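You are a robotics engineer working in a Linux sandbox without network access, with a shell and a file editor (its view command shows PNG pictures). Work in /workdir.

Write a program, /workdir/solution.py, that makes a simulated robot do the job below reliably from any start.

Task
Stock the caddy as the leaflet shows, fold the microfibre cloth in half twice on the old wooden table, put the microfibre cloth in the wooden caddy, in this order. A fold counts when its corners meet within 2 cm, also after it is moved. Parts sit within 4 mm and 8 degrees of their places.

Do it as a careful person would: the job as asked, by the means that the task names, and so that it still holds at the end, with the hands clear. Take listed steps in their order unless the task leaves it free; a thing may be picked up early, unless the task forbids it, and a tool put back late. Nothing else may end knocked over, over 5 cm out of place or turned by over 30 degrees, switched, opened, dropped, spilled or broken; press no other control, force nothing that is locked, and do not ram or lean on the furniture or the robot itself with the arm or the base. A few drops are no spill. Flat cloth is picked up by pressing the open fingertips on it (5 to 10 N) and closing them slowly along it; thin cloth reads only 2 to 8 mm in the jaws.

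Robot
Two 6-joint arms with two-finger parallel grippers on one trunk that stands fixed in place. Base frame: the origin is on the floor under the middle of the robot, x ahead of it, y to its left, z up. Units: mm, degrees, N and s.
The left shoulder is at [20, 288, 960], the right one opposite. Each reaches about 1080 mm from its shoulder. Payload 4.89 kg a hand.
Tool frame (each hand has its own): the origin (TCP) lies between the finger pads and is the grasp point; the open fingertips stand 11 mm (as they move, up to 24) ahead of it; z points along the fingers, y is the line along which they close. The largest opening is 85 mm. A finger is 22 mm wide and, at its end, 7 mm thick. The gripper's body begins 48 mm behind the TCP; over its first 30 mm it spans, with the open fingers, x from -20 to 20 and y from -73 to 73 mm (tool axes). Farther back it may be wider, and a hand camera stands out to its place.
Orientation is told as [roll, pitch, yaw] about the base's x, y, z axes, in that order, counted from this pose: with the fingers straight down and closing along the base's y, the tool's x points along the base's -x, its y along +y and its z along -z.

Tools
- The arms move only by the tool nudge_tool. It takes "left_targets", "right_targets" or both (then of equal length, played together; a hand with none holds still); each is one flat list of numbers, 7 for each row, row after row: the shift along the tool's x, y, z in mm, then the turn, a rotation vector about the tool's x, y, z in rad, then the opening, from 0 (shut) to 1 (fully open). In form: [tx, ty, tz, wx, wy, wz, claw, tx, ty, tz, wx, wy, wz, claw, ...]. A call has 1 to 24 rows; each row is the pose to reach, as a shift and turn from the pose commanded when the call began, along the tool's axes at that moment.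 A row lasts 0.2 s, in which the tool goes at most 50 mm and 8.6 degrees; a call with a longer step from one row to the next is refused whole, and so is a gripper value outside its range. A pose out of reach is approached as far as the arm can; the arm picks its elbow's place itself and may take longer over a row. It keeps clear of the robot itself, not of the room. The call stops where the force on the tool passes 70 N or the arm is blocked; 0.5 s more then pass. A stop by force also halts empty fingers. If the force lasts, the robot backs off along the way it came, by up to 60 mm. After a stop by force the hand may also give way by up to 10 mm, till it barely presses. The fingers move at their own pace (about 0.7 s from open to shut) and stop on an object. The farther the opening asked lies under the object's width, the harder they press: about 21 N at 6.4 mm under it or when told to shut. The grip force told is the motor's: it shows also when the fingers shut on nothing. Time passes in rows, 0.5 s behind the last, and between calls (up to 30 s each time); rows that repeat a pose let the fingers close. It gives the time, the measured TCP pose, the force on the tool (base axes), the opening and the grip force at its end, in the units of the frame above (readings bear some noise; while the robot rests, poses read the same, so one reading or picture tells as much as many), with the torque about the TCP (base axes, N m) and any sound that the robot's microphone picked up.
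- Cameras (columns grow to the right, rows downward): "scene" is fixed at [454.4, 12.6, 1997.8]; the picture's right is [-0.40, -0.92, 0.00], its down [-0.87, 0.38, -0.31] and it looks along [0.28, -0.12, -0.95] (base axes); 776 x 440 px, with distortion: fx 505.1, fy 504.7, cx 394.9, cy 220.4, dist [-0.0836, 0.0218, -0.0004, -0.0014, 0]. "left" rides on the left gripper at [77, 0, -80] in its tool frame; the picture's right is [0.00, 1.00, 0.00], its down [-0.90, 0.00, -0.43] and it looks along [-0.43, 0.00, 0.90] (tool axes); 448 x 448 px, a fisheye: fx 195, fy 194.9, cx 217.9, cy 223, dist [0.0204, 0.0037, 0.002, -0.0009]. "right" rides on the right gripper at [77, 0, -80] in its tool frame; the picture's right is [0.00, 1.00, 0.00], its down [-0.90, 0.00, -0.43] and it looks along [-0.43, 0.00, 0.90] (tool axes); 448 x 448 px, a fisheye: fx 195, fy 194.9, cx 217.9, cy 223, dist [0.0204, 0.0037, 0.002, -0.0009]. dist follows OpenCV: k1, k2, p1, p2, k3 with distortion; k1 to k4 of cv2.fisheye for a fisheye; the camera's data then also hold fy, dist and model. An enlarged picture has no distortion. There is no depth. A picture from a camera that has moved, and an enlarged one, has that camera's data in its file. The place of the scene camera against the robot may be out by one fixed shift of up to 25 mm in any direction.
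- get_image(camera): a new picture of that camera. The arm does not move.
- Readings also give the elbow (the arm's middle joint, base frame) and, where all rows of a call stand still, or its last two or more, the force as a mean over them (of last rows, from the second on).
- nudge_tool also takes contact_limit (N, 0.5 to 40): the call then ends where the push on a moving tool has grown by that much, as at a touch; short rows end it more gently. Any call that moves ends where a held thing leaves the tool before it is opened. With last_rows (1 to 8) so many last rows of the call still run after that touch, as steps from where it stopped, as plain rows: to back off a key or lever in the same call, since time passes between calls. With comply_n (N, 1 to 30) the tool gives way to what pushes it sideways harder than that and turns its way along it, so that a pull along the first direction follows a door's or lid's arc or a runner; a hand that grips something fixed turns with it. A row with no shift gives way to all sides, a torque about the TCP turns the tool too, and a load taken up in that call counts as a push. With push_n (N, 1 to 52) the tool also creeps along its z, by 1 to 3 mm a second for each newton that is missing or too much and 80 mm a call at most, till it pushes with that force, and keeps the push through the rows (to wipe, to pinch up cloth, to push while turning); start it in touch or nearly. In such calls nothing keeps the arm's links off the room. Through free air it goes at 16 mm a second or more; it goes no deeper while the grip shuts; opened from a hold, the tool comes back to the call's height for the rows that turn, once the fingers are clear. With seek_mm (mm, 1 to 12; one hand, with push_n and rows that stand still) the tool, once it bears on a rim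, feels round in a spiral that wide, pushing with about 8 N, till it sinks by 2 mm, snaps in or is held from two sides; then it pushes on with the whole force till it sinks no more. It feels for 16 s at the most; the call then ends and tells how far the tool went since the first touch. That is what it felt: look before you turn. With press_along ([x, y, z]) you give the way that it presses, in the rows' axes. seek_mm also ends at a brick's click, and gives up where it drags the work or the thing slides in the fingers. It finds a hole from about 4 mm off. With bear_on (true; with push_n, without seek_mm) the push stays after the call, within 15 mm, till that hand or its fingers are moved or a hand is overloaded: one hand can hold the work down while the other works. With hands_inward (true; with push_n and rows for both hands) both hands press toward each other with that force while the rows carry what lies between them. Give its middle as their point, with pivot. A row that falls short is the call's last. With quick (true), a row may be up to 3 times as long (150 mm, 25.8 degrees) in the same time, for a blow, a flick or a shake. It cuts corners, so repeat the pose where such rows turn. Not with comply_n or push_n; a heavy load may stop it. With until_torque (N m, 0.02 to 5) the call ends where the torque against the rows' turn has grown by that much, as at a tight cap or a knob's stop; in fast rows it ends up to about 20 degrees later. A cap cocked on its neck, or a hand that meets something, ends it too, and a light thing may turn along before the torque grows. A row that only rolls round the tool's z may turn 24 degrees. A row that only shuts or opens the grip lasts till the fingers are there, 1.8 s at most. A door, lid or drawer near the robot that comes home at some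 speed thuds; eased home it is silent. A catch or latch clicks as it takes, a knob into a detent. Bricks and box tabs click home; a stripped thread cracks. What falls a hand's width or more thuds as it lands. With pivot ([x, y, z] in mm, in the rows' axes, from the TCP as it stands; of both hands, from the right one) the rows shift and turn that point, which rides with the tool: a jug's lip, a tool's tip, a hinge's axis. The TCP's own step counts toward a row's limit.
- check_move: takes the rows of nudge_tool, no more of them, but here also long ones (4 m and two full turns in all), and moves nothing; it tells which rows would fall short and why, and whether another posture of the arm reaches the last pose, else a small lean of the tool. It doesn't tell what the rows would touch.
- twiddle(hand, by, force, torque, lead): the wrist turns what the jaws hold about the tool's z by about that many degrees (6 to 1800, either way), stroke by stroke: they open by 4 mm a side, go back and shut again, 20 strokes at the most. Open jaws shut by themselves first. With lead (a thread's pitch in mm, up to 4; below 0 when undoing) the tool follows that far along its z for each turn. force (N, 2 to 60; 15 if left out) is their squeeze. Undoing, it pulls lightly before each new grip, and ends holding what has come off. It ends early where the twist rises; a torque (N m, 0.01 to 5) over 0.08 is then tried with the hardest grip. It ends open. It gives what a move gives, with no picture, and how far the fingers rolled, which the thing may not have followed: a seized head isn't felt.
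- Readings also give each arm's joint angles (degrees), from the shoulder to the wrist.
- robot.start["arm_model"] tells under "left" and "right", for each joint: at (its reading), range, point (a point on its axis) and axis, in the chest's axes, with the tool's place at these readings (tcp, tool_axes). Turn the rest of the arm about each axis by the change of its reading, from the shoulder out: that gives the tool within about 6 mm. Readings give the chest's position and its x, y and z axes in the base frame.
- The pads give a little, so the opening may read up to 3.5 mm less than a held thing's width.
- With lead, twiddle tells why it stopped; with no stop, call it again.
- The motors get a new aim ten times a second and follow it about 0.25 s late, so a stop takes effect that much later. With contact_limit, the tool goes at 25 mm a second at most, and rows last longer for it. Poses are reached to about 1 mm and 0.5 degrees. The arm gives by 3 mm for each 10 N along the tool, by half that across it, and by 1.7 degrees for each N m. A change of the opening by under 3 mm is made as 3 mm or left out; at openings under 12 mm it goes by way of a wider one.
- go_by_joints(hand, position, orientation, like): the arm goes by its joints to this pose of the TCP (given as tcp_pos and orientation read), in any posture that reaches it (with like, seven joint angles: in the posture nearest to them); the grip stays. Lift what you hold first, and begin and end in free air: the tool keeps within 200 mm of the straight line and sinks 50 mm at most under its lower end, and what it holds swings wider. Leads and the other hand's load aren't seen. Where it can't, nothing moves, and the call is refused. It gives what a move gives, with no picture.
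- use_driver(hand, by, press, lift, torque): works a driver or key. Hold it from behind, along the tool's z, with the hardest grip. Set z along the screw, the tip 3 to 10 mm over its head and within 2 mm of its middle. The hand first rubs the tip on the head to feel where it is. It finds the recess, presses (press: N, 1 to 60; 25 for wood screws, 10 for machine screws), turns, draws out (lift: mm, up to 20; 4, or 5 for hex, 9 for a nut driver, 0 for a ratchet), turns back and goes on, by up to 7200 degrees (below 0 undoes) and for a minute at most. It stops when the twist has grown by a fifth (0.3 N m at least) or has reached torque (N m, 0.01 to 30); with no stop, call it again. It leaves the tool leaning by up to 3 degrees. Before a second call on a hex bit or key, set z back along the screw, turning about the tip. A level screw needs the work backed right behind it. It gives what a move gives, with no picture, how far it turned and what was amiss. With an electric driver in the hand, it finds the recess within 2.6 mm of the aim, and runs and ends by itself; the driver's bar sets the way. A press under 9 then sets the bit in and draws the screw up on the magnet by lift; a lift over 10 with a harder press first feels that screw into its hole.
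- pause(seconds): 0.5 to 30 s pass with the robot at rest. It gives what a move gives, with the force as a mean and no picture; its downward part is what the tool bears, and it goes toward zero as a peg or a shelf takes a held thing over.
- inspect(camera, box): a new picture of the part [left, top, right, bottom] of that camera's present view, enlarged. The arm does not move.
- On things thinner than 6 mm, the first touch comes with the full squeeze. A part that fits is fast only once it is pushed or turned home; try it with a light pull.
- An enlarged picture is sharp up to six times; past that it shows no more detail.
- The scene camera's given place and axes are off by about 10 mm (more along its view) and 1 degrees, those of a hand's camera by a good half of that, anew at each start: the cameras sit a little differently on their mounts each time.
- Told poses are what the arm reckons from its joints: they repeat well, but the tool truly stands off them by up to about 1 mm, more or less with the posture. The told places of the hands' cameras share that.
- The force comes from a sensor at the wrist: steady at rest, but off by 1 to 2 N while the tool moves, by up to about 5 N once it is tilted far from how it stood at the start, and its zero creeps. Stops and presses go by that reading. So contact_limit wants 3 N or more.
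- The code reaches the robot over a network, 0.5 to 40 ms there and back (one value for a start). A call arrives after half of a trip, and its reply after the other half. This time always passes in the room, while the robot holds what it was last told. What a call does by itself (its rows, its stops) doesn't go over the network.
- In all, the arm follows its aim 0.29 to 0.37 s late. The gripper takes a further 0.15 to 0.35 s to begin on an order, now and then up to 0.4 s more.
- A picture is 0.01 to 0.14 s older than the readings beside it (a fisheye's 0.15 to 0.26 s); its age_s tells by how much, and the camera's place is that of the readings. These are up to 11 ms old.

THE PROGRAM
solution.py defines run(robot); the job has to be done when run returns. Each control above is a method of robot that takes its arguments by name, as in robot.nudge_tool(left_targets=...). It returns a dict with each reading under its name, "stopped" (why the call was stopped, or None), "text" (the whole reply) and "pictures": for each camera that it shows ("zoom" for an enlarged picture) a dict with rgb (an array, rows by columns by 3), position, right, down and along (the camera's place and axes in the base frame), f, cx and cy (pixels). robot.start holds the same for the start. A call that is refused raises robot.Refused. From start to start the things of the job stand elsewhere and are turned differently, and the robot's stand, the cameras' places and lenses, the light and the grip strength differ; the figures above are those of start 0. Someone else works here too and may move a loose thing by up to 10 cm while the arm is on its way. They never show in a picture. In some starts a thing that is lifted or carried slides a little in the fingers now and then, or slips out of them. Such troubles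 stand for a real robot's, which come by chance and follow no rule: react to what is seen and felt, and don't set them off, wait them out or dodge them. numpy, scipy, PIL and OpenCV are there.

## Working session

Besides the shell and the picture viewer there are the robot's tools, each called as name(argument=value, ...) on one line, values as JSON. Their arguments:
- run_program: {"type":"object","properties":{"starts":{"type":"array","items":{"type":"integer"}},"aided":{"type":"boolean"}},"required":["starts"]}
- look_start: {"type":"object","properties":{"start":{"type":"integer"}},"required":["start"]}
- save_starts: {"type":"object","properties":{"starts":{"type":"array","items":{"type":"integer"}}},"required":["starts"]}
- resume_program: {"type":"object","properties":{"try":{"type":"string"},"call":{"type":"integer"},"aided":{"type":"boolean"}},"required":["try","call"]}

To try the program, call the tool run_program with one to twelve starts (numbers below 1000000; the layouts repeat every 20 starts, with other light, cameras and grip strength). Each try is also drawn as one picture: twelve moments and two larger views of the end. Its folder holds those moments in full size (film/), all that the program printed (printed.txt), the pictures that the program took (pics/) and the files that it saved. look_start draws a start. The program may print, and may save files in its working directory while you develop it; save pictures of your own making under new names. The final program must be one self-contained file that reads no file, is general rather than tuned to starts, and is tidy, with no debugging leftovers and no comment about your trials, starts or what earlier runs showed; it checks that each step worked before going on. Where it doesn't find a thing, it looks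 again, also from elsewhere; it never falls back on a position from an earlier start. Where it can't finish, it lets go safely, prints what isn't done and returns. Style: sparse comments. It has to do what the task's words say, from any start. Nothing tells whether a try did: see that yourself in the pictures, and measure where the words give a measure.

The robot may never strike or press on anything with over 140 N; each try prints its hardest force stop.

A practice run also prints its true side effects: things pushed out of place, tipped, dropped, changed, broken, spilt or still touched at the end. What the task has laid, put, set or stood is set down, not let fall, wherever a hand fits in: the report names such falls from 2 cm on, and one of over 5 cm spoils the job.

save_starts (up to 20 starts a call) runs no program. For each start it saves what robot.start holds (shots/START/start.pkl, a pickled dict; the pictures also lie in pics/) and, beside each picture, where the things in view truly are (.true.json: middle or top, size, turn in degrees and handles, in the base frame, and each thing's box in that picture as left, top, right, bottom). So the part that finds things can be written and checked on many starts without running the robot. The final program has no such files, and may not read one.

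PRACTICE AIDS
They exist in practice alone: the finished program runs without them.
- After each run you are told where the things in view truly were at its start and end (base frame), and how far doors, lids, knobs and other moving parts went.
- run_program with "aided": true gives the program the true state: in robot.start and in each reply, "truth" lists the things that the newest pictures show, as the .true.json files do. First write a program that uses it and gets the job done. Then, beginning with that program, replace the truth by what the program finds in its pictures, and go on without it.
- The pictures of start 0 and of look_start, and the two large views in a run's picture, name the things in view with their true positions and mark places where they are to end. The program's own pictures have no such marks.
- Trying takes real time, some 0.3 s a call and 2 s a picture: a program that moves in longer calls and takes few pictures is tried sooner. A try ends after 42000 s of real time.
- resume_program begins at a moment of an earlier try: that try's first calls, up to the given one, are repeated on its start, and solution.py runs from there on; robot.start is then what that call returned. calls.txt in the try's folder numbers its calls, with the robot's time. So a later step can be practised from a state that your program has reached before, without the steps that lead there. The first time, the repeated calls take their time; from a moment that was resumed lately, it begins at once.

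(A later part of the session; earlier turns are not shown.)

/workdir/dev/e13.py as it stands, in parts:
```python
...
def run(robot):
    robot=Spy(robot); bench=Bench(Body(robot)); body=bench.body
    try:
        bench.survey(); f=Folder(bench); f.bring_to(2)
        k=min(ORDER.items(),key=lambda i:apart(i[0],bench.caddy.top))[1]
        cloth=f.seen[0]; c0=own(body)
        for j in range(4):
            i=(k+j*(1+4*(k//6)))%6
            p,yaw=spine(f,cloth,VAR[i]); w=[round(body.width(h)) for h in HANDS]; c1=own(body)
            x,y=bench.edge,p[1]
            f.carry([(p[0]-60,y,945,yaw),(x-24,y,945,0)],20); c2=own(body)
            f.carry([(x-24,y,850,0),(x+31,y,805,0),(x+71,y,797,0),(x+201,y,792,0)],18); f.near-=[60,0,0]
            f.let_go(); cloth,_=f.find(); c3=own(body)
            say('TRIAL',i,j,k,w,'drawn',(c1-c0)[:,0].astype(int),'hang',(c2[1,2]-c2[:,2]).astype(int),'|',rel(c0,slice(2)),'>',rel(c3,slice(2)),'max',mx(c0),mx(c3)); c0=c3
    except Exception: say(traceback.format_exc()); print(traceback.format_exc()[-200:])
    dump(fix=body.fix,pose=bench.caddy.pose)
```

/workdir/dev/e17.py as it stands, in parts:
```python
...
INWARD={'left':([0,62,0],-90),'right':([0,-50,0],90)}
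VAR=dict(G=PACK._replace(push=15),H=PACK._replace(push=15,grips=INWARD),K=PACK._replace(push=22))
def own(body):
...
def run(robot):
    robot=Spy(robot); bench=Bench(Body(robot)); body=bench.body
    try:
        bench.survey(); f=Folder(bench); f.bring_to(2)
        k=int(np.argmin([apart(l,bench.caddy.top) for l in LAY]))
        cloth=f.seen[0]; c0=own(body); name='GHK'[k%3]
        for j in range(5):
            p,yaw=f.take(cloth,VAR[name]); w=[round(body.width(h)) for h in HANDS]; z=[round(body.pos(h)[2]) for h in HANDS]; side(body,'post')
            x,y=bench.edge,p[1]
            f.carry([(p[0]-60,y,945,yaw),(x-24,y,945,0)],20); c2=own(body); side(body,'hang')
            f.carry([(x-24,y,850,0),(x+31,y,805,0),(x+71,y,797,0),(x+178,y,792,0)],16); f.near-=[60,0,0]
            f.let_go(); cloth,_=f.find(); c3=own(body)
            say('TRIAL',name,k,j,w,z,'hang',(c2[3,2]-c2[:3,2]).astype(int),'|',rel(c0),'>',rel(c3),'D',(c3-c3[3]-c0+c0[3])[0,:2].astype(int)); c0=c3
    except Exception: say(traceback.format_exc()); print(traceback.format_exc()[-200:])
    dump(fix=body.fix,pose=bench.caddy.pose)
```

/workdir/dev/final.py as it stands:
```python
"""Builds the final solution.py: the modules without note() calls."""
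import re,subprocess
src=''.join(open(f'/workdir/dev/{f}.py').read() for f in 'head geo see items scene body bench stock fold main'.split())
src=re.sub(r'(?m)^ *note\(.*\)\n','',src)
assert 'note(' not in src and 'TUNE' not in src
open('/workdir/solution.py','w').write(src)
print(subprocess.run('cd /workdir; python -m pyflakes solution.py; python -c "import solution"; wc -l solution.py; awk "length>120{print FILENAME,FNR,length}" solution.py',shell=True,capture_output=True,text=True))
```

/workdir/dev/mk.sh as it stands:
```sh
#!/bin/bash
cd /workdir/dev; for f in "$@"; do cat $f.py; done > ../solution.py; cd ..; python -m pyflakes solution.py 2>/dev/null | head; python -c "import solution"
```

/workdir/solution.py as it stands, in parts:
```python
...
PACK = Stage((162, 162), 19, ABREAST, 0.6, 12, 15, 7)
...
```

```bash
cd /workdir && cat dev/head.py dev/geo.py dev/body.py
```

```text
"""Stock the caddy as its leaflet shows, fold the cloth in half twice and lay it in the caddy."""
from collections import namedtuple
from contextlib import suppress
from functools import partial

import cv2
import numpy as np
from scipy.ndimage import gaussian_filter1d, maximum_filter
from scipy.optimize import least_squares
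from scipy.sparse import coo_matrix
from scipy.sparse.csgraph import dijkstra
from scipy.spatial.distance import cdist
from scipy.spatial.transform import Rotation as Rot

HANDS = ('left', 'right')
BASES = {'left': np.array([60.0, 420.0, 960.0]), 'right': np.array([60.0, -420.0, 960.0])}
OUTWARD = {'left': np.array([0.0, 130.0, 0.0]), 'right': np.array([0.0, -130.0, 0.0])}
UP = np.array([0.0, 0.0, 1.0])
TABLE = 750.0
RIM, FLOOR = TABLE + 30, TABLE + 6
LIFT = 20.0
ABOVE_ALL = TABLE + 140

# In the leaflet's order. hole: x, y, radius in the caddy's frame (x toward the holes).
# parts: stacked cylinders (from, to, radius, colour). hold: height and width where it is gripped.
Kind = namedtuple('Kind', 'name hole hold parts')
KINDS = [
    Kind('screw jar', (120, -58, 28), (44, 56),
         ((1.5, 27.5, 27, 'orange'), (27.5, 49, 27.2, 'any'), (49, 52, 26, 'orange'), (52, 59, 28, 'orange'),
          (59, 61, 26.5, 'orange'))),
    Kind('grease tub', (122, 58, 24), (40, 48),
         ((1.5, 44, 23, 'green'), (44, 50, 24, 'green'), (50, 52, 22.5, 'green'))),
    Kind('cleaner can', (76, 0, 20), (76, 38),
         ((1.5, 87, 19, 'blue'), (87, 90, 17, 'blue'), (90, 109, 18, 'white'), (109, 112, 15.6, 'white'))),
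    Kind('oil bottle', (69, -76, 16), (52, 30),
         ((1.5, 68, 15, 'yellow'), (68, 79.5, 7.7, 'red'), (79.5, 90, 3.6, 'red'), (90, 102, 1.8, 'red'))),
    Kind('torch', (138, 1, 14), (99, 31),
         ((1.5, 94, 13, 'black'), (94, 116, 15.5, 'black'), (116, 117.5, 13, 'white'))),
    Kind('brush', (69, 76, 12), (51, 22),
         ((1.5, 61, 11, 'red'), (61, 75.5, 10.3, 'any'), (75.5, 87, 10.5, 'grey'), (87, 96, 11.5, 'grey'),
          (96, 107, 8.7, 'grey'))),
]
# Hue rises from the first figure to the second and falls from the third to the fourth; then saturation's rise.
HUES = {'red': (-20, -8, 12, 17, (0.3, 0.5)), 'orange': (8, 13, 23, 28, (0.2, 0.45)),
        'yellow': (34, 39, 54, 64, (0.52, 0.66)), 'green': (70, 100, 165, 185, (0.08, 0.2)),
        'blue': (192, 206, 235, 255, (0.14, 0.3))}


class Failed(Exception):
    """The job can't go on."""


class Retry(Exception):
    """This attempt at a step came to nothing."""


def unit(v):
    v = np.asarray(v, float)
    return v / np.maximum(np.linalg.norm(v, axis=-1, keepdims=True), 1e-9)


def at(p, z):
    return np.array([p[0], p[1], z], float)


def apart(P, q):
    """Level distance."""
    return np.linalg.norm(np.asarray(P)[..., :2] - np.asarray(q)[..., :2], axis=-1)


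def turn(deg, axis=UP):
    return Rot.from_rotvec(unit(axis) * np.radians(deg)).as_matrix()


def tool(yaw=0.0, pitch=0.0, roll=0.0):
    return Rot.from_euler('xyz', [roll, pitch, yaw], degrees=True).as_matrix() @ np.diag([-1.0, 1.0, -1.0])


def rotvec(R):
    return Rot.from_matrix(R).as_rotvec()


def heading(v):
    return float(np.degrees(np.arctan2(v[1], v[0])))


def ramp(x, a, b):
    return np.clip((x - a) / (b - a), 0, 1)


def grid(*axes):
    return np.stack(np.meshgrid(*axes, indexing='ij'), -1).astype(float)


def ring(n):
    a = np.linspace(0, 2 * np.pi, n, endpoint=False)
    return np.c_[np.cos(a), np.sin(a), np.zeros(n)]


def tips(width):
    """How far the fingertips stand ahead of the TCP."""
    return float(np.interp(width, [0, 21, 42, 64, 85], [24, 24, 22.1, 17.7, 10.7]))


def hand_boxes(width):
    """Fingers, links, body, wrist and camera as boxes in the tool's frame."""
    w, t = width / 2, tips(width)
    return np.array([[[-12, w, t - 38], [12, w + 8, t]],
                     [[-12, -w - 8, t - 38], [12, -w, t]],
                     [[-20, w + 1, -48], [20, w + 29, t - 36]],
                     [[-20, -w - 29, -48], [20, -w - 1, t - 36]],
                     [[-20, -73, -78], [20, 73, -48]],
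                     [[-38, -65, -110], [38, 65, -78]],
                     [[-54, -45, -290], [45, 45, -78]],
                     [[38, -26, -120], [102, 26, -58]]], float)


def underhang(R, width):
    """How far the hand reaches below the TCP."""
    boxes = hand_boxes(width)
    return -np.minimum(boxes[:, 0] * R[2], boxes[:, 1] * R[2]).sum(1).min()


def wrist(hand, p, R):
    """The two joints behind the hand, the link that leads on from them and the normal of the arm's plane."""
    side = 1 if hand == 'left' else -1
    w = p - 242 * R[:, 2] - BASES[hand]
    a = np.arctan2(w[..., 1], w[..., 0]) + side * np.arcsin(134 / np.maximum(np.hypot(w[..., 0], w[..., 1]), 134))
    across = np.stack([-np.sin(a), np.cos(a), 0 * a], -1)
    link = unit(np.cross(R[:, 2], across))
    return BASES[hand] + w - 100 * link + np.array([0 * across, 134 * side * across]), link, across


def posture(hand, p, R):
    """The arm's spare reach, its wrist roll and its wrist bend (degrees) at a pose of the TCP."""
    joints, link, across = wrist(hand, p, R)
    arm = joints[1] - BASES[hand]
    spare = np.minimum(817 - np.linalg.norm(arm, axis=-1), (arm * np.cross(across, UP)).sum(-1) - 130)
    return spare, np.degrees(np.arctan2(link @ R[:, 1], -link @ R[:, 0])), np.degrees(np.arccos(across @ R[:, 2]))


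def reachable(hand, p, R, spare=6):
    left, roll, bend = posture(hand, p, R)
    return (left > spare) & (np.abs(roll) < 164 + 8 * (spare < 4)) & (np.abs(bend - 90) < 62 + 4 * (spare < 4))


def leaned(hand, p, R, pivot=None):
    """The pose, tipped about a point (the fingertips) toward the arm's base as far as it takes to be in reach."""
    pivot = p + tips(0) * R[:, 2] if pivot is None else pivot
    for angle in range(0, 37, 2):
        S = turn(angle, np.cross(UP, BASES[hand] - p))
        if reachable(hand, pivot + S @ (p - pivot), S @ R):
            break
    return pivot + S @ (p - pivot), S @ R


def clearance(p, R, width, points):
    """Least distance, up to 40, of the right hand and wrist from the points and from just under the table's top."""
    joints = wrist('right', p, R)[0]
    least = min(40.0, p[2] - underhang(R, width) - TABLE + 8, joints[:, 2].min() - 62 - TABLE,
                cdist(joints, points).min() - 62)
    q = (points - p) @ R
    q = q[(np.abs(q[:, 0] - 24) < 120) & (np.abs(q[:, 1]) < 115) & (q[:, 2] < 65)]
    boxes = hand_boxes(width)
    d = np.abs(q[:, None] - boxes.mean(1)) - (boxes[:, 1] - boxes[:, 0]) / 2
    return (np.linalg.norm(np.maximum(d, 0), axis=2) + np.minimum(d.max(2), 0)).min(initial=least)


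def way(hand, p0, R0, p1, R1):
    """A straight move that turns about the upright the way the wrist allows: pose(t), length, angle."""
    q = Rot.from_matrix(R1 @ R0.T).as_quat()
    twist = (np.degrees(2 * np.arctan2(q[2], q[3])) + 180) % 360 - 180
    wanted = posture(hand, p0, R0)[1] - posture(hand, p1, R1)[1]
    twist += 360 * np.round((wanted - twist) / 360)
    lean = rotvec(R0.T @ turn(-twist) @ R1)
    shift = np.asarray(p1, float) - p0

    def pose(t):
        return p0 + t * shift, turn(t * twist) @ R0 @ Rot.from_rotvec(t * lean).as_matrix()

    return pose, np.linalg.norm(shift), abs(twist) + np.degrees(np.linalg.norm(lean))


def hand_cloud(width):
    return np.vstack([grid(*(np.linspace(a, b, int((b - a) / 9) + 2) for a, b in box.T)).reshape(-1, 3)
                      for box in hand_boxes(width)])


def lowest_levels(tops, cell, shape):
    """For each cell of a height map, the least height of the shape's origin that keeps it on top."""
    shape = shape[np.argsort(shape[:, 2])]
    offsets, first = np.unique(np.round(shape[:, :2] / cell).astype(int), axis=0, return_index=True)
    pad = np.abs(offsets).max()
    padded, levels = np.pad(tops, pad), np.zeros_like(tops)
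    for (i, j), z in zip(offsets + pad, shape[first, 2]):
        np.maximum(levels, padded[i:i + tops.shape[0], j:j + tops.shape[1]] - np.float32(z), out=levels)
    return levels


def cheapest_path(costs, heights, start, end):
    """The indices of the cheapest path through a grid of (turn, x, y); climbing counts as way."""
    index = np.arange(costs.size).reshape(costs.shape)
    cuts = {-1: (slice(1, None), slice(None, -1)), 0: (slice(None), slice(None)), 1: (slice(None, -1), slice(1, None))}
    weights, rows, columns = [], [], []
    for step in ((1, 0, 0), (0, 1, 0), (0, 0, 1), (0, 1, 1), (0, 1, -1)):
        a, b = zip(*(cuts[s] for s in step))
        weight = (costs[a] + costs[b]) * (np.linalg.norm(step) + np.abs(heights[a] - heights[b]))
        for values, part in ((weights, weight), (rows, index[a]), (columns, index[b])):
            values.append(part[np.isfinite(weight)])
    graph = coo_matrix((np.concatenate(weights), (np.concatenate(rows), np.concatenate(columns))), (costs.size,) * 2)
    before = dijkstra(graph.tocsr(), False, index[end], True)[1]
    path = [index[start]]
    while before[path[-1]] >= 0:
        path.append(before[path[-1]])
    return np.unravel_index(path, costs.shape) if path[-1] == index[end] else None


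def route(start, end, shape, points, ground, margin, nearest):
    """Poses that take a shape in the right hand from start to above end, low over the ground and round the points."""
    (p0, R0), (p1, R1) = start, end
    pose, _, angle = way('right', p0, R0, p1, R1)
    poses = [pose(t) for t in np.linspace(0, 1, int(angle / 10) + 2)]
    cell, low, high = max(4, margin / 2), np.minimum(p0, p1), np.maximum(p0, p1)
    cells = grid(*(np.arange(a - 300, b + 300, cell) for a, b in zip(low[:2], high[:2])), [0])[:, :, 0]

    def index(P):
        steps = np.round((P - cells[0, 0])[..., :2] / cell).astype(int)
        return tuple(np.clip(steps, 0, np.array(cells.shape[:2]) - 1).T)

    tops, k = ground(cells).astype('f4'), 2 * int(margin / cell) + 1
    under = cv2.erode(tops, np.ones((7, 7), 'u1'))
    np.maximum.at(tops, index(points), points[:, 2])
    tops = cv2.dilate(tops, cv2.getStructuringElement(cv2.MORPH_ELLIPSE, (k, k)))
    corner = [min(low[0] - cell, max(nearest, low[0] - 150)), low[1] - 15, 0]
    allowed = ((cells >= corner) & (cells <= high + 120)).all(-1)
    levels, costs = np.zeros((2, len(poses), *tops.shape), 'f4')
    ball = 62 * unit(grid(np.arange(-8, 9), np.arange(-8, 9), [-4]).reshape(-1, 3))
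    for i, (p, R) in enumerate(poses):
        joints = [joint - p + ball for joint in wrist('right', p, R)[0]]
        levels[i] = lowest_levels(tops, cell, np.vstack([shape @ R.T, *joints])) + LIFT
        bottom = levels[i] + (shape @ R[2]).min()
        ok = allowed & (bottom < ABOVE_ALL + 25)
        ok[ok] = reachable('right', cells[ok] + np.outer(levels[i][ok], UP), R, 2)
        costs[i] = np.where(ok, 1 + np.maximum(bottom - under, LIFT) / 6, np.inf)
    path = cheapest_path(costs, levels / cell, (0, *index(p0)), (len(poses) - 1, *index(p1)))
    if path is None:
        return None
    places = np.vstack([p0, cells[path[1:]][1:-1], p1])
    heights = maximum_filter(levels[path], 5, mode='nearest')
    return [(at(places[i], heights[i]), poses[path[0][i]][1]) for i in [*range(0, len(heights) - 1, 2), -1]]


PARK = (420, 520, 1080), tool(), 1


class Body:
    """The two arms and the right hand's camera."""

    def __init__(self, robot):
        self.robot = robot
        self.read = dict(robot.start)
        self.claw = {h: min(1.0, self.width(h) / 85) for h in HANDS}
        self.fix = np.zeros(6)
        pic, p, R = robot.start['pictures']['right'], self.pos('right'), self.rot('right')
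        self.lens = dict(pic, **{k: R.T @ pic[k] for k in ('right', 'down', 'along')},
                         position=R.T @ (pic['position'] - p))

    def pos(self, h):
        return np.array(self.read[h + '_tcp_pos'], float)

    def rot(self, h):
        roll, pitch, yaw = self.read[h + '_orientation']
        return tool(yaw, pitch, roll)

    def width(self, h):
        return self.read[h + '_gripper_width']

    def nudge(self, **args):
        """Returns why the call ended early, or None."""
        reply = self.robot.nudge_tool(**args)
        self.read.update(reply)
        return reply['stopped'] or next((key for key in reply if 'out of reach' in key), None)

    def play(self, paths, **options):
        """paths: for each hand a list of (position, rotation, opening)."""
        bases = {h: (self.pos(h), self.rot(h)) for h in paths}
        for i in range(0, len(next(iter(paths.values()))), 24):
            args = {}
            for h, path in paths.items():
                (p0, R0), rows = bases[h], path[i:i + 24]
                args[h + '_targets'] = [float(v) for p, R, claw in rows
                                        for v in (*(p - p0) @ R0, *rotvec(R0.T @ R), np.clip(claw, 0, 1))]
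                bases[h], self.claw[h] = rows[-1][:2], rows[-1][2]
            stopped = self.nudge(**args, **options)
            if stopped:
                return stopped
        return None

    def go(self, *stops, step=42.0, hold=0, **options):
        """Each stop gives (position, rotation, opening) for the hands that move; what is None or left out stays."""
        paths = {h: [(self.pos(h), self.rot(h), self.claw[h])] for h in stops[0]}
        for stop in stops:
            ways, count = {}, 1
            for h, path in paths.items():
                p, R, claw = (old if new is None else new for old, new in zip(path[-1], (*stop[h], None, None)))
                pose, length, angle = way(h, *path[-1][:2], p, R)
                ways[h] = pose, claw
                count = max(count, int(np.ceil(max(length / step, angle / 7.8))))
            for h, (pose, claw) in ways.items():
                paths[h] += [(*pose(t), claw) for t in np.arange(1, count + 1) / count]
        return self.play({h: path[1:] + path[-1:] * hold for h, path in paths.items()}, **options)

    def still(self, claws, **options):
        for h, rows in claws.items():
            self.claw[h] = rows[-1]
        return self.nudge(**{h + '_targets': [float(v) for claw in rows for v in (0, 0, 0, 0, 0, 0, claw)]
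                             for h, rows in claws.items()}, **options)

    def view_from(self, p, R, width):
        """What the right hand's camera would cover with the hand at this pose."""
        pic = dict(self.lens, **{k: R @ self.lens[k] for k in ('right', 'down', 'along')},
                   position=p + R @ self.lens['position'])
        return View(pic, self.fix, (p, R, width))

    def left_hand(self):
        return Boxes(self.pos('left'), self.rot('left'), hand_boxes(self.width('left')))

    def look(self, points=None):
        """A picture from the right hand, enlarged round the points where the lens allows."""
        hand = self.pos('right'), self.rot('right'), self.width('right')
        if points is not None:
            view = self.view_from(*hand)
            uv = view.project(points)
            middle, half = (uv.min(0) + uv.max(0)) / 2, max(np.ptp(uv, axis=0).max() / 2 + 8, 45)
            if half < 125 and np.linalg.norm(np.abs(middle - view.c) + half) < 215:
                box = [float(v) for v in (*(middle - half), *(middle + half))]
                return View(self.robot.inspect(camera='right', box=box)['pictures']['zoom'], self.fix, hand)
        return View(self.robot.get_image(camera='right')['pictures']['right'], self.fix, hand)

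    def look_from(self, eye, R):
        p = np.array(eye, float) - R @ self.lens['position']
        while not reachable('right', p, R, 15) and p[0] > 450:
            p -= 15 * unit(at(p - BASES['right'], 0))
        self.go({'right': (p, R, 1)}, hold=2)
        return self.look()
```

```bash
cd /workdir && python dev/final.py && python dev/lint.py && cp solution.py bak/solution_038.py && cp dev/fold.py bak/fold_038.py && diff bak/solution_028.py solution.py
```

```text
CompletedProcess(args='cd /workdir; python -m pyflakes solution.py; python -c "import solution"; wc -l solution.py; awk "length>120{print FILENAME,FNR,length}" solution.py', returncode=0, stdout='1536 solution.py\n', stderr='
python3.13: No module named pyflakes\n')
unused def run
1306a1307
> OFF_CORNER = {'left': ([0, 62, 0], -90), 'right': ([0, -50, 0], 90)}
1308,1311c1309,1312
< Stage = namedtuple('Stage', 'size thickness grips opening tilt')
< OPEN = Stage((318, 318), 6, IN_LINE, 0.5, 0)
< STRIP = Stage((322, 158), 12, ABREAST, 0.6, 0)
< PACK = Stage((162, 162), 19, ABREAST, 0.6, 12)
---
> Stage = namedtuple('Stage', 'size thickness grips opening tilt push sinking_rows')
> OPEN = Stage((318, 318), 6, IN_LINE, 0.5, 0, 7, 3)
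> STRIP = Stage((322, 158), 12, ABREAST, 0.6, 0, 7, 3)
> PACK = Stage((162, 162), 19, OFF_CORNER, 0.6, 12, 15, 7)
1415c1416
<         self.pinch(stage.opening)
---
>         self.pinch(stage)
1418c1419
<     def pinch(self, opening):
---
>     def pinch(self, stage):
1420c1421
<         body, rows = self.body, [opening] * 3 + list(np.linspace(opening, 0, 12))
---
>         body, rows = self.body, [stage.opening] * stage.sinking_rows + list(np.linspace(stage.opening, 0, 12))
1422c1423
<             if not body.still({h: rows + [0] * 5 for h in HANDS}, push_n=7):
---
>             if not body.still({h: rows + [0] * 5 for h in HANDS}, push_n=stage.push):
1424c1425
<             rows = list(np.arange(min(map(body.width, HANDS)) / 85, 0, -opening / 11))
---
>             rows = list(np.arange(min(map(body.width, HANDS)) / 85, 0, -stage.opening / 11))
```

```bash
cd /workdir && python - <<'E'
s=open('dev/e17.py').read()
s=s.replace("VAR=dict(G=PACK._replace(push=15),H=PACK._replace(push=15,grips=INWARD),K=PACK._replace(push=22))","VAR=dict(P=PACK._replace(push=9,grips=INWARD,sinking_rows=5))")
s=s.replace("name='GHK'[k%3]","name='P'").replace("for j in range(5)","for j in range(4)")
open('dev/e17.py','w').write(s)
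E
dev/mk.sh head geo see items scene body bench stock fold spy e17; tail -22 solution.py
```

```text
def own(body):
    for cam in ('right','left','scene'):
        t=[t for t in body.robot.r.get_image(camera=cam)['truth'] if 'cloth' in t['name']]
        if t: return np.array(t[0]['own_corners'])[[2,3,0,1]]
def rel(c): return ' '.join('%d,%d'%tuple(q[:2]) for q in (c-c[3])[:3])
def side(body,tag,box=(150,175,300,325)):
    TAG[0]=tag; body.robot.inspect(camera='right',box=[float(v) for v in box]); TAG[0]=''
def run(robot):
    robot=Spy(robot); bench=Bench(Body(robot)); body=bench.body
    try:
        bench.survey(); f=Folder(bench); f.bring_to(2)
        k=int(np.argmin([apart(l,bench.caddy.top) for l in LAY]))
        cloth=f.seen[0]; c0=own(body); name='P'
        for j in range(4):
            p,yaw=f.take(cloth,VAR[name]); w=[round(body.width(h)) for h in HANDS]; z=[round(body.pos(h)[2]) for h in HANDS]; side(body,'post')
            x,y=bench.edge,p[1]
            f.carry([(p[0]-60,y,945,yaw),(x-24,y,945,0)],20); c2=own(body); side(body,'hang')
            f.carry([(x-24,y,850,0),(x+31,y,805,0),(x+71,y,797,0),(x+178,y,792,0)],16); f.near-=[60,0,0]
            f.let_go(); cloth,_=f.find(); c3=own(body)
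            say('TRIAL',name,k,j,w,z,'hang',(c2[3,2]-c2[:3,2]).astype(int),'|',rel(c0),'>',rel(c3),'D',(c3-c3[3]-c0+c0[3])[0,:2].astype(int)); c0=c3
    except Exception: say(traceback.format_exc()); print(traceback.format_exc()[-200:])
    dump(fix=body.fix,pose=bench.caddy.pose)
```

run_program(starts=[240,241,242,243,244,245,246,247,248,249,254,259], aided=true)

```text
start 240: the program ran to its end; ended at 295 s after 142 calls; force stops 0; side effects: none; picture: runs/038_start240/film.png
truly, at the start (base frame, mm): wooden caddy middle [730.0, -178.0, 765.0], turned -90.0 degrees; orange screw jar middle [574.0, -337.0, 780.0], turned 13.0 degrees; green grease tub middle [591.0, -418.0, 776.0], turned -176.0 degrees; blue cleaner can middle [662.0, -322.0, 806.0], turned -71.0 degrees; yellow oil bottle middle [955.0, -360.0, 801.0], turned -166.0 degrees; small black torch middle [817.0, -436.0, 809.0], turned 41.0 degrees; red round brush middle [727.0, -393.0, 803.0], turned -77.0 degrees; microfibre cloth middle [700.0, 125.0, 753.0], its own corners [[553.0, 310.0, 754.0], [519.0, -11.0, 753.0], [839.0, -53.0, 754.0], [874.0, 269.0, 753.0]], 100% lying open; old wooden table top [890.0, 150.0, 750.0], turned -90.0 degrees; wooden caddy top [676.0, -178.0, 756.0], turned -90.0 degrees
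truly, at the end (base frame, mm): wooden caddy middle [730.0, -178.0, 765.0], turned -90.0 degrees; orange screw jar middle [574.0, -337.0, 780.0], turned 13.0 degrees; green grease tub middle [591.0, -418.0, 776.0], turned -176.0 degrees; blue cleaner can middle [662.0, -322.0, 806.0], turned -71.0 degrees; yellow oil bottle middle [955.0, -360.0, 801.0], turned -166.0 degrees; small black torch middle [817.0, -436.0, 809.0], turned 41.0 degrees; red round brush middle [727.0, -393.0, 803.0], turned -77.0 degrees; microfibre cloth middle [628.0, 201.0, 762.0], its own corners [[541.0, 133.0, 762.0], [551.0, 130.0, 770.0], [556.0, 112.0, 753.0], [553.0, 119.0, 759.0]], 28% lying open; old wooden table top [890.0, 150.0, 750.0], turned -90.0 degrees; wooden caddy top [676.0, -178.0, 756.0], turned -90.0 degrees; vice jaw middle [490.0, 630.0, 820.0], slid to 0.0 (shut 0.0, open 80.0); vice screw bar middle [415.0, 630.0, 796.0], turned to 0.0 degrees (shut 0.0, open 200.0)
truly, parts that move: vice jaw slides from 0 (shut) to 80 (open) mm: 0 at the start, 0 to 0 on the way, 0 at the end; vice screw bar turns from 0 (shut) to 200 (open) degrees: 0 at the start, 0 to 0 on the way, 0 at the end

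start 241: the program ran to its end; ended at 302 s after 140 calls; force stops 0; side effects: none; picture: runs/038_start241/film.png
truly, at the start (base frame, mm): wooden caddy middle [698.0, -45.0, 765.0], turned -90.0 degrees; orange screw jar middle [534.0, -260.0, 780.0], turned -48.0 degrees; green grease tub middle [734.0, -195.0, 776.0], turned 138.0 degrees; blue cleaner can middle [920.0, -193.0, 806.0], turned 117.0 degrees; yellow oil bottle middle [842.0, -246.0, 801.0], turned -49.0 degrees; small black torch middle [916.0, -115.0, 809.0], turned 91.0 degrees; red round brush middle [605.0, -225.0, 803.0], turned -70.0 degrees; microfibre cloth middle [760.0, 253.0, 753.0], its own corners [[575.0, 400.0, 754.0], [613.0, 79.0, 753.0], [934.0, 111.0, 754.0], [896.0, 432.0, 753.0]], 100% lying open; old wooden table top [890.0, 300.0, 750.0], turned -90.0 degrees; wooden caddy top [644.0, -45.0, 756.0], turned -90.0 degrees
truly, at the end (base frame, mm): wooden caddy middle [698.0, -45.0, 765.0], turned -90.0 degrees; orange screw jar middle [534.0, -260.0, 780.0], turned -48.0 degrees; green grease tub middle [734.0, -195.0, 776.0], turned 138.0 degrees; blue cleaner can middle [920.0, -193.0, 806.0], turned 117.0 degrees; yellow oil bottle middle [842.0, -246.0, 801.0], turned -49.0 degrees; small black torch middle [916.0, -115.0, 809.0], turned 91.0 degrees; red round brush middle [605.0, -225.0, 803.0], turned -70.0 degrees; microfibre cloth middle [627.0, 221.0, 762.0], its own corners [[538.0, 144.0, 760.0], [553.0, 140.0, 769.0], [552.0, 143.0, 753.0], [550.0, 146.0, 758.0]], 27% lying open; old wooden table top [890.0, 300.0, 750.0], turned -90.0 degrees; wooden caddy top [644.0, -45.0, 756.0], turned -90.0 degrees; vice jaw middle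 [490.0, 780.0, 820.0], slid to 0.0 (shut 0.0, open 80.0); vice screw bar middle [415.0, 780.0, 796.0], turned to 0.0 degrees (shut 0.0, open 200.0)
truly, parts that move: vice jaw slides from 0 (shut) to 80 (open) mm: 0 at the start, 0 to 0 on the way, 0 at the end; vice screw bar turns from 0 (shut) to 200 (open) degrees: 0 at the start, 0 to 0 on the way, 0 at the end

start 242: the program ran to its end; ended at 299 s after 140 calls; force stops 0; side effects: none; picture: runs/038_start242/film.png
truly, at the start (base frame, mm): wooden caddy middle [631.0, -246.0, 765.0], turned -91.0 degrees; orange screw jar middle [488.0, -463.0, 780.0], turned 3.0 degrees; green grease tub middle [612.0, -403.0, 776.0], turned -89.0 degrees; blue cleaner can middle [855.0, -442.0, 806.0], turned 109.0 degrees; yellow oil bottle middle [487.0, -387.0, 801.0], turned 18.0 degrees; small black torch middle [702.0, -410.0, 809.0], turned 39.0 degrees; red round brush middle [553.0, -384.0, 803.0], turned -89.0 degrees; microfibre cloth middle [661.0, 97.0, 753.0], its own corners [[479.0, 249.0, 754.0], [510.0, -73.0, 753.0], [832.0, -49.0, 754.0], [801.0, 273.0, 753.0]], 100% lying open; old wooden table top [840.0, 100.0, 750.0], turned -90.0 degrees; wooden caddy top [576.0, -245.0, 756.0], turned -91.0 degrees
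truly, at the end (base frame, mm): wooden caddy middle [631.0, -246.0, 765.0], turned -91.0 degrees; orange screw jar middle [488.0, -463.0, 780.0], turned 3.0 degrees; green grease tub middle [612.0, -403.0, 776.0], turned -89.0 degrees; blue cleaner can middle [855.0, -442.0, 806.0], turned 109.0 degrees; yellow oil bottle middle [487.0, -387.0, 801.0], turned 18.0 degrees; small black torch middle [702.0, -410.0, 809.0], turned 39.0 degrees; red round brush middle [553.0, -384.0, 803.0], turned -89.0 degrees; microfibre cloth middle [577.0, 199.0, 762.0], its own corners [[488.0, 122.0, 761.0], [504.0, 113.0, 770.0], [501.0, 123.0, 753.0], [499.0, 129.0, 758.0]], 28% lying open; old wooden table top [840.0, 100.0, 750.0], turned -90.0 degrees; wooden caddy top [576.0, -245.0, 756.0], turned -91.0 degrees; vice jaw middle [440.0, 580.0, 820.0], slid to 0.0 (shut 0.0, open 80.0); vice screw bar middle [365.0, 580.0, 796.0], turned to 0.0 degrees (shut 0.0, open 200.0); tumbler middle [750.0, 450.0, 796.0], turned -90.0 degrees
truly, parts that move: vice jaw slides from 0 (shut) to 80 (open) mm: 0 at the start, 0 to 0 on the way, 0 at the end; vice screw bar turns from 0 (shut) to 200 (open) degrees: 0 at the start, 0 to 0 on the way, 0 at the end

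start 243: the program ran to its end; ended at 289 s after 140 calls; force stops 0; side effects: none; picture: runs/038_start243/film.png
truly, at the start (base frame, mm): wooden caddy middle [668.0, -184.0, 765.0], turned -92.0 degrees; orange screw jar middle [842.0, -378.0, 780.0], turned -126.0 degrees; green grease tub middle [531.0, -407.0, 776.0], turned -71.0 degrees; blue cleaner can middle [654.0, -363.0, 806.0], turned -85.0 degrees; yellow oil bottle middle [725.0, -339.0, 801.0], turned 103.0 degrees; small black torch middle [462.0, -405.0, 809.0], turned -10.0 degrees; red round brush middle [686.0, -415.0, 803.0], turned -128.0 degrees; microfibre cloth middle [697.0, 112.0, 753.0], its own corners [[503.0, 248.0, 754.0], [561.0, -70.0, 753.0], [879.0, -19.0, 754.0], [822.0, 299.0, 753.0]], 100% lying open; old wooden table top [840.0, 150.0, 750.0], turned -90.0 degrees; wooden caddy top [614.0, -181.0, 756.0], turned -92.0 degrees
truly, at the end (base frame, mm): wooden caddy middle [668.0, -184.0, 765.0], turned -92.0 degrees; orange screw jar middle [842.0, -378.0, 780.0], turned -126.0 degrees; green grease tub middle [531.0, -407.0, 776.0], turned -71.0 degrees; blue cleaner can middle [654.0, -363.0, 806.0], turned -85.0 degrees; yellow oil bottle middle [725.0, -339.0, 801.0], turned 103.0 degrees; small black torch middle [462.0, -405.0, 809.0], turned -10.0 degrees; red round brush middle [686.0, -415.0, 803.0], turned -128.0 degrees; microfibre cloth middle [573.0, 193.0, 762.0], its own corners [[484.0, 117.0, 762.0], [498.0, 117.0, 771.0], [495.0, 117.0, 753.0], [494.0, 117.0, 759.0]], 26% lying open; old wooden table top [840.0, 150.0, 750.0], turned -90.0 degrees; wooden caddy top [614.0, -181.0, 756.0], turned -92.0 degrees; vice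 jaw middle [440.0, 630.0, 820.0], slid to 0.0 (shut 0.0, open 80.0); vice screw bar middle [365.0, 630.0, 796.0], turned to 0.0 degrees (shut 0.0, open 200.0); tumbler middle [750.0, 500.0, 796.0], turned -90.0 degrees
truly, parts that move: vice jaw slides from 0 (shut) to 80 (open) mm: 0 at the start, 0 to 0 on the way, 0 at the end; vice screw bar turns from 0 (shut) to 200 (open) degrees: 0 at the start, 0 to 0 on the way, 0 at the end

start 244: the program ran to its end; ended at 287 s after 140 calls; force stops 0; side effects: none; picture: runs/038_start244/film.png
truly, at the start (base frame, mm): wooden caddy middle [690.0, -135.0, 765.0], turned -87.0 degrees; orange screw jar middle [495.0, -327.0, 780.0], turned 145.0 degrees; green grease tub middle [587.0, -296.0, 776.0], turned -70.0 degrees; blue cleaner can middle [974.0, -210.0, 806.0], turned -67.0 degrees; yellow oil bottle middle [783.0, -374.0, 801.0], turned -39.0 degrees; small black torch middle [868.0, -293.0, 809.0], turned 1.0 degrees; red round brush middle [705.0, -288.0, 803.0], turned -92.0 degrees; microfibre cloth middle [668.0, 205.0, 753.0], its own corners [[465.0, 327.0, 754.0], [546.0, 14.0, 753.0], [860.0, 88.0, 754.0], [779.0, 401.0, 753.0]], 100% lying open; old wooden table top [840.0, 200.0, 750.0], turned -90.0 degrees; wooden caddy top [636.0, -138.0, 756.0], turned -87.0 degrees
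truly, at the end (base frame, mm): wooden caddy middle [690.0, -135.0, 765.0], turned -87.0 degrees; orange screw jar middle [495.0, -327.0, 780.0], turned 145.0 degrees; green grease tub middle [587.0, -296.0, 776.0], turned -70.0 degrees; blue cleaner can middle [974.0, -210.0, 806.0], turned -67.0 degrees; yellow oil bottle middle [783.0, -374.0, 801.0], turned -39.0 degrees; small black torch middle [868.0, -293.0, 809.0], turned 1.0 degrees; red round brush middle [705.0, -288.0, 803.0], turned -92.0 degrees; microfibre cloth middle [578.0, 206.0, 762.0], its own corners [[491.0, 133.0, 763.0], [503.0, 126.0, 770.0], [494.0, 130.0, 753.0], [495.0, 139.0, 759.0]], 27% lying open; old wooden table top [840.0, 200.0, 750.0], turned -90.0 degrees; wooden caddy top [636.0, -138.0, 756.0], turned -87.0 degrees; vice jaw middle [440.0, 680.0, 820.0], slid to 0.0 (shut 0.0, open 80.0); vice screw bar middle [365.0, 680.0, 796.0], turned to 0.0 degrees (shut 0.0, open 200.0); tumbler middle [750.0, 550.0, 796.0], turned -90.0 degrees
truly, parts that move: vice jaw slides from 0 (shut) to 80 (open) mm: 0 at the start, 0 to 0 on the way, 0 at the end; vice screw bar turns from 0 (shut) to 200 (open) degrees: 0 at the start, 0 to 0 on the way, 0 at the end

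start 245: the program ran to its end; ended at 151 s after 60 calls; force stops 0; side effects: rag is still touched; picture: runs/038_start245/film.png
truly, at the start (base frame, mm): wooden caddy middle [678.0, -143.0, 765.0], turned -90.0 degrees; orange screw jar middle [522.0, -328.0, 780.0], turned 2.0 degrees; green grease tub middle [644.0, -310.0, 776.0], turned -93.0 degrees; blue cleaner can middle [912.0, -334.0, 806.0], turned 153.0 degrees; yellow oil bottle middle [834.0, -379.0, 801.0], turned -28.0 degrees; small black torch middle [756.0, -325.0, 809.0], turned -168.0 degrees; red round brush middle [729.0, -376.0, 803.0], turned -82.0 degrees; microfibre cloth middle [680.0, 223.0, 753.0], its own corners [[509.0, 386.0, 754.0], [518.0, 63.0, 753.0], [841.0, 66.0, 754.0], [832.0, 389.0, 753.0]], 100% lying open; old wooden table top [840.0, 200.0, 750.0], turned -90.0 degrees; wooden caddy top [624.0, -143.0, 756.0], turned -90.0 degrees
truly, at the end (base frame, mm): wooden caddy middle [678.0, -143.0, 765.0], turned -90.0 degrees; orange screw jar middle [522.0, -328.0, 780.0], turned 2.0 degrees; green grease tub middle [644.0, -310.0, 776.0], turned -93.0 degrees; blue cleaner can middle [912.0, -334.0, 806.0], turned 153.0 degrees; yellow oil bottle middle [834.0, -379.0, 801.0], turned -28.0 degrees; small black torch middle [756.0, -325.0, 809.0], turned -168.0 degrees; red round brush middle [729.0, -376.0, 803.0], turned -82.0 degrees; microfibre cloth middle [565.0, 189.0, 762.0], its own corners [[481.0, 113.0, 762.0], [492.0, 111.0, 769.0], [493.0, 109.0, 753.0], [486.0, 119.0, 758.0]], 24% lying open; old wooden table top [840.0, 200.0, 750.0], turned -90.0 degrees; wooden caddy top [624.0, -143.0, 756.0], turned -90.0 degrees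; tumbler middle [750.0, 550.0, 796.0], turned -90.0 degrees; leaflet middle [1016.0, 86.0, 883.0], turned -79.0 degrees
truly, parts that move: vice jaw slides from 0 (shut) to 80 (open) mm: 0 at the start, 0 to 0 on the way, 0 at the end; vice screw bar turns from 0 (shut) to 200 (open) degrees: 0 at the start, 0 to 0 on the way, 0 at the end
nch
    self.check_hold()
    ~~~~~~~~~~~~~~~^^
  File "solution.py", line 1447, in check_hold
    raise Retry('the fingers do not hold the cloth')
<run_path>.Retry: the fingers do not hold the cloth

start 246: the program ran to its end; ended at 294 s after 141 calls; force stops 0; side effects: none; picture: runs/038_start246/film.png
truly, at the start (base frame, mm): wooden caddy middle [722.0, -184.0, 765.0], turned -87.0 degrees; orange screw jar middle [534.0, -348.0, 780.0], turned 60.0 degrees; green grease tub middle [743.0, -342.0, 776.0], turned -72.0 degrees; blue cleaner can middle [561.0, -428.0, 806.0], turned -101.0 degrees; yellow oil bottle middle [938.0, -328.0, 801.0], turned 58.0 degrees; small black torch middle [796.0, -416.0, 809.0], turned -5.0 degrees; red round brush middle [677.0, -394.0, 803.0], turned -95.0 degrees; microfibre cloth middle [721.0, 116.0, 753.0], its own corners [[570.0, 298.0, 754.0], [543.0, -24.0, 753.0], [863.0, -59.0, 754.0], [892.0, 263.0, 753.0]], 100% lying open; old wooden table top [890.0, 150.0, 750.0], turned -90.0 degrees; wooden caddy top [668.0, -186.0, 756.0], turned -87.0 degrees
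truly, at the end (base frame, mm): wooden caddy middle [722.0, -184.0, 765.0], turned -87.0 degrees; orange screw jar middle [534.0, -348.0, 780.0], turned 60.0 degrees; green grease tub middle [743.0, -342.0, 776.0], turned -72.0 degrees; blue cleaner can middle [561.0, -428.0, 806.0], turned -101.0 degrees; yellow oil bottle middle [938.0, -328.0, 801.0], turned 58.0 degrees; small black torch middle [796.0, -416.0, 809.0], turned -5.0 degrees; red round brush middle [677.0, -394.0, 803.0], turned -95.0 degrees; microfibre cloth middle [626.0, 189.0, 762.0], its own corners [[535.0, 115.0, 761.0], [546.0, 114.0, 770.0], [549.0, 110.0, 753.0], [548.0, 113.0, 759.0]], 27% lying open; old wooden table top [890.0, 150.0, 750.0], turned -90.0 degrees; wooden caddy top [668.0, -186.0, 756.0], turned -87.0 degrees; vice jaw middle [490.0, 630.0, 820.0], slid to 0.0 (shut 0.0, open 80.0); vice screw bar middle [415.0, 630.0, 796.0], turned to 0.0 degrees (shut 0.0, open 200.0)
truly, parts that move: vice jaw slides from 0 (shut) to 80 (open) mm: 0 at the start, 0 to 0 on the way, 0 at the end; vice screw bar turns from 0 (shut) to 200 (open) degrees: 0 at the start, 0 to 0 on the way, 0 at the end

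start 247: the program ran to its end; ended at 193 s after 81 calls; force stops 0; side effects: none; picture: runs/038_start247/film.png
truly, at the start (base frame, mm): wooden caddy middle [748.0, -131.0, 765.0], turned -89.0 degrees; orange screw jar middle [688.0, -296.0, 780.0], turned 10.0 degrees; green grease tub middle [828.0, -351.0, 776.0], turned 2.0 degrees; blue cleaner can middle [762.0, -304.0, 806.0], turned -98.0 degrees; yellow oil bottle middle [910.0, -367.0, 801.0], turned -10.0 degrees; small black torch middle [855.0, -276.0, 809.0], turned -133.0 degrees; red round brush middle [769.0, -367.0, 803.0], turned -93.0 degrees; microfibre cloth middle [753.0, 187.0, 753.0], its own corners [[569.0, 336.0, 754.0], [604.0, 15.0, 753.0], [926.0, 43.0, 754.0], [891.0, 365.0, 753.0]], 100% lying open; old wooden table top [940.0, 200.0, 750.0], turned -90.0 degrees; wooden caddy top [694.0, -132.0, 756.0], turned -89.0 degrees
truly, at the end (base frame, mm): wooden caddy middle [748.0, -131.0, 765.0], turned -89.0 degrees; orange screw jar middle [688.0, -296.0, 780.0], turned 10.0 degrees; green grease tub middle [828.0, -351.0, 776.0], turned 2.0 degrees; blue cleaner can middle [762.0, -304.0, 806.0], turned -98.0 degrees; yellow oil bottle middle [910.0, -367.0, 801.0], turned -10.0 degrees; small black torch middle [855.0, -276.0, 809.0], turned -133.0 degrees; red round brush middle [769.0, -367.0, 803.0], turned -93.0 degrees; microfibre cloth middle [674.0, 193.0, 762.0], its own corners [[584.0, 118.0, 762.0], [596.0, 114.0, 770.0], [594.0, 116.0, 753.0], [591.0, 122.0, 758.0]], 27% lying open; old wooden table top [940.0, 200.0, 750.0], turned -90.0 degrees; wooden caddy top [694.0, -132.0, 756.0], turned -89.0 degrees; vice jaw middle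 [540.0, 680.0, 820.0], slid to 0.0 (shut 0.0, open 80.0); vice screw bar middle [465.0, 680.0, 796.0], turned to 0.0 degrees (shut 0.0, open 200.0)
truly, parts that move: vice jaw slides from 0 (shut) to 80 (open) mm: 0 at the start, 0 to 0 on the way, 0 at the end; vice screw bar turns from 0 (shut) to 200 (open) degrees: 0 at the start, 0 to 0 on the way, 0 at the end
or h in HANDS]; side(body,'post')
          ~~~~~~^^^^^^^^^^^^^^^^^
  File "solution.py", line 1422, in take
    raise Retry('the cloth lay out of reach')
<run_path>.Retry: the cloth lay out of reach

start 248: the program ran to its end; ended at 303 s after 144 calls; force stops 0; side effects: none; picture: runs/038_start248/film.png
truly, at the start (base frame, mm): wooden caddy middle [687.0, -43.0, 765.0], turned -90.0 degrees; orange screw jar middle [584.0, -208.0, 780.0], turned 5.0 degrees; green grease tub middle [775.0, -261.0, 776.0], turned -66.0 degrees; blue cleaner can middle [899.0, -132.0, 806.0], turned -12.0 degrees; yellow oil bottle middle [995.0, -226.0, 801.0], turned -85.0 degrees; small black torch middle [900.0, -206.0, 809.0], turned -12.0 degrees; red round brush middle [700.0, -234.0, 803.0], turned -113.0 degrees; microfibre cloth middle [721.0, 296.0, 753.0], its own corners [[572.0, 480.0, 754.0], [540.0, 158.0, 753.0], [860.0, 119.0, 754.0], [893.0, 441.0, 753.0]], 100% lying open; old wooden table top [890.0, 300.0, 750.0], turned -90.0 degrees; wooden caddy top [633.0, -42.0, 756.0], turned -90.0 degrees
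truly, at the end (base frame, mm): wooden caddy middle [687.0, -43.0, 765.0], turned -90.0 degrees; orange screw jar middle [584.0, -208.0, 780.0], turned 5.0 degrees; green grease tub middle [775.0, -261.0, 776.0], turned -66.0 degrees; blue cleaner can middle [899.0, -132.0, 806.0], turned -12.0 degrees; yellow oil bottle middle [995.0, -226.0, 801.0], turned -85.0 degrees; small black torch middle [900.0, -206.0, 809.0], turned -12.0 degrees; red round brush middle [700.0, -234.0, 803.0], turned -113.0 degrees; microfibre cloth middle [623.0, 227.0, 762.0], its own corners [[534.0, 151.0, 761.0], [548.0, 150.0, 771.0], [549.0, 146.0, 753.0], [547.0, 149.0, 758.0]], 27% lying open; old wooden table top [890.0, 300.0, 750.0], turned -90.0 degrees; wooden caddy top [633.0, -42.0, 756.0], turned -90.0 degrees; vice jaw middle [490.0, 780.0, 820.0], slid to 0.0 (shut 0.0, open 80.0); vice screw bar middle [415.0, 780.0, 796.0], turned to 0.0 degrees (shut 0.0, open 200.0)
truly, parts that move: vice jaw slides from 0 (shut) to 80 (open) mm: 0 at the start, 0 to 0 on the way, 0 at the end; vice screw bar turns from 0 (shut) to 200 (open) degrees: 0 at the start, 0 to 0 on the way, 0 at the end

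start 249: the program ran to its end; ended at 308 s after 140 calls; force stops 0; side effects: none; picture: runs/038_start249/film.png
truly, at the start (base frame, mm): wooden caddy middle [632.0, -158.0, 765.0], turned -90.0 degrees; orange screw jar middle [568.0, -312.0, 780.0], turned -98.0 degrees; green grease tub middle [712.0, -386.0, 776.0], turned 70.0 degrees; blue cleaner can middle [868.0, -179.0, 806.0], turned 130.0 degrees; yellow oil bottle middle [847.0, -265.0, 801.0], turned -93.0 degrees; small black torch middle [488.0, -312.0, 809.0], turned 94.0 degrees; red round brush middle [657.0, -316.0, 803.0], turned -118.0 degrees; microfibre cloth middle [659.0, 183.0, 753.0], its own corners [[518.0, 373.0, 754.0], [473.0, 52.0, 753.0], [792.0, 1.0, 754.0], [837.0, 321.0, 753.0]], 100% lying open; old wooden table top [840.0, 200.0, 750.0], turned -90.0 degrees; wooden caddy top [578.0, -157.0, 756.0], turned -90.0 degrees
truly, at the end (base frame, mm): wooden caddy middle [632.0, -158.0, 765.0], turned -90.0 degrees; orange screw jar middle [568.0, -312.0, 780.0], turned -98.0 degrees; green grease tub middle [712.0, -386.0, 776.0], turned 70.0 degrees; blue cleaner can middle [868.0, -179.0, 806.0], turned 130.0 degrees; yellow oil bottle middle [847.0, -265.0, 801.0], turned -93.0 degrees; small black torch middle [488.0, -312.0, 809.0], turned 94.0 degrees; red round brush middle [657.0, -316.0, 803.0], turned -118.0 degrees; microfibre cloth middle [581.0, 191.0, 762.0], its own corners [[491.0, 115.0, 761.0], [504.0, 111.0, 770.0], [505.0, 112.0, 753.0], [503.0, 117.0, 758.0]], 26% lying open; old wooden table top [840.0, 200.0, 750.0], turned -90.0 degrees; wooden caddy top [578.0, -157.0, 756.0], turned -90.0 degrees; vice jaw middle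 [440.0, 680.0, 820.0], slid to 0.0 (shut 0.0, open 80.0); vice screw bar middle [365.0, 680.0, 796.0], turned to 0.0 degrees (shut 0.0, open 200.0); tumbler middle [750.0, 550.0, 796.0], turned -90.0 degrees
truly, parts that move: vice jaw slides from 0 (shut) to 80 (open) mm: 0 at the start, 0 to 0 on the way, 0 at the end; vice screw bar turns from 0 (shut) to 200 (open) degrees: 0 at the start, 0 to 0 on the way, 0 at the end

start 254: the program ran to its end; ended at 181 s after 81 calls; force stops 0; side effects: none; picture: runs/038_start254/film.png
truly, at the start (base frame, mm): wooden caddy middle [731.0, -183.0, 765.0], turned -88.0 degrees; orange screw jar middle [677.0, -357.0, 780.0], turned 96.0 degrees; green grease tub middle [588.0, -339.0, 776.0], turned -100.0 degrees; blue cleaner can middle [584.0, -440.0, 806.0], turned -61.0 degrees; yellow oil bottle middle [835.0, -401.0, 801.0], turned -178.0 degrees; small black torch middle [1026.0, -310.0, 809.0], turned 103.0 degrees; red round brush middle [744.0, -370.0, 803.0], turned -79.0 degrees; microfibre cloth middle [796.0, 116.0, 753.0], its own corners [[600.0, 249.0, 754.0], [663.0, -68.0, 753.0], [981.0, -12.0, 754.0], [918.0, 305.0, 753.0]], 100% lying open; old wooden table top [940.0, 150.0, 750.0], turned -90.0 degrees; wooden caddy top [677.0, -185.0, 756.0], turned -88.0 degrees
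truly, at the end (base frame, mm): wooden caddy middle [731.0, -183.0, 765.0], turned -88.0 degrees; orange screw jar middle [677.0, -357.0, 780.0], turned 96.0 degrees; green grease tub middle [588.0, -339.0, 776.0], turned -100.0 degrees; blue cleaner can middle [584.0, -440.0, 806.0], turned -61.0 degrees; yellow oil bottle middle [835.0, -401.0, 801.0], turned -178.0 degrees; small black torch middle [1026.0, -310.0, 809.0], turned 103.0 degrees; red round brush middle [744.0, -370.0, 803.0], turned -79.0 degrees; microfibre cloth middle [675.0, 190.0, 762.0], its own corners [[586.0, 116.0, 762.0], [596.0, 110.0, 770.0], [598.0, 112.0, 753.0], [592.0, 123.0, 758.0]], 27% lying open; old wooden table top [940.0, 150.0, 750.0], turned -90.0 degrees; wooden caddy top [677.0, -185.0, 756.0], turned -88.0 degrees; vice jaw middle [540.0, 630.0, 820.0], slid to 0.0 (shut 0.0, open 80.0); vice screw bar middle [465.0, 630.0, 796.0], turned to 0.0 degrees (shut 0.0, open 200.0)
truly, parts that move: vice jaw slides from 0 (shut) to 80 (open) mm: 0 at the start, 0 to 0 on the way, 0 at the end; vice screw bar turns from 0 (shut) to 200 (open) degrees: 0 at the start, 0 to 0 on the way, 0 at the end
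or h in HANDS]; side(body,'post')
          ~~~~~~^^^^^^^^^^^^^^^^^
  File "solution.py", line 1422, in take
    raise Retry('the cloth lay out of reach')
<run_path>.Retry: the cloth lay out of reach

start 259: the program ran to its end; ended at 204 s after 92 calls; force stops 0; side effects: none; picture: runs/038_start259/film.png
truly, at the start (base frame, mm): wooden caddy middle [762.0, -96.0, 765.0], turned -91.0 degrees; orange screw jar middle [629.0, -278.0, 780.0], turned -50.0 degrees; green grease tub middle [830.0, -306.0, 776.0], turned -79.0 degrees; blue cleaner can middle [987.0, -277.0, 806.0], turned 95.0 degrees; yellow oil bottle middle [896.0, -319.0, 801.0], turned -89.0 degrees; small black torch middle [913.0, -247.0, 809.0], turned -14.0 degrees; red round brush middle [756.0, -322.0, 803.0], turned -90.0 degrees; microfibre cloth middle [772.0, 272.0, 753.0], its own corners [[642.0, 469.0, 754.0], [579.0, 152.0, 753.0], [895.0, 83.0, 754.0], [958.0, 400.0, 753.0]], 100% lying open; old wooden table top [940.0, 250.0, 750.0], turned -90.0 degrees; wooden caddy top [707.0, -95.0, 756.0], turned -91.0 degrees
truly, at the end (base frame, mm): wooden caddy middle [762.0, -96.0, 765.0], turned -91.0 degrees; orange screw jar middle [629.0, -278.0, 780.0], turned -50.0 degrees; green grease tub middle [830.0, -306.0, 776.0], turned -79.0 degrees; blue cleaner can middle [987.0, -277.0, 806.0], turned 95.0 degrees; yellow oil bottle middle [896.0, -319.0, 801.0], turned -89.0 degrees; small black torch middle [913.0, -247.0, 809.0], turned -14.0 degrees; red round brush middle [756.0, -322.0, 803.0], turned -90.0 degrees; microfibre cloth middle [665.0, 183.0, 762.0], its own corners [[570.0, 114.0, 760.0], [580.0, 112.0, 770.0], [586.0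, 107.0, 753.0], [580.0, 114.0, 758.0]], 27% lying open; old wooden table top [940.0, 250.0, 750.0], turned -90.0 degrees; wooden caddy top [707.0, -95.0, 756.0], turned -91.0 degrees; vice jaw middle [540.0, 730.0, 820.0], slid to 0.0 (shut 0.0, open 80.0); vice screw bar middle [465.0, 730.0, 796.0], turned to 0.0 degrees (shut 0.0, open 200.0)
truly, parts that move: vice jaw slides from 0 (shut) to 80 (open) mm: 0 at the start, 0 to 0 on the way, 0 at the end; vice screw bar turns from 0 (shut) to 200 (open) degrees: 0 at the start, 0 to 0 on the way, 0 at the end
or h in HANDS]; side(body,'post')
          ~~~~~~^^^^^^^^^^^^^^^^^
  File "solution.py", line 1422, in take
    raise Retry('the cloth lay out of reach')
<run_path>.Retry: the cloth lay out of reach
```

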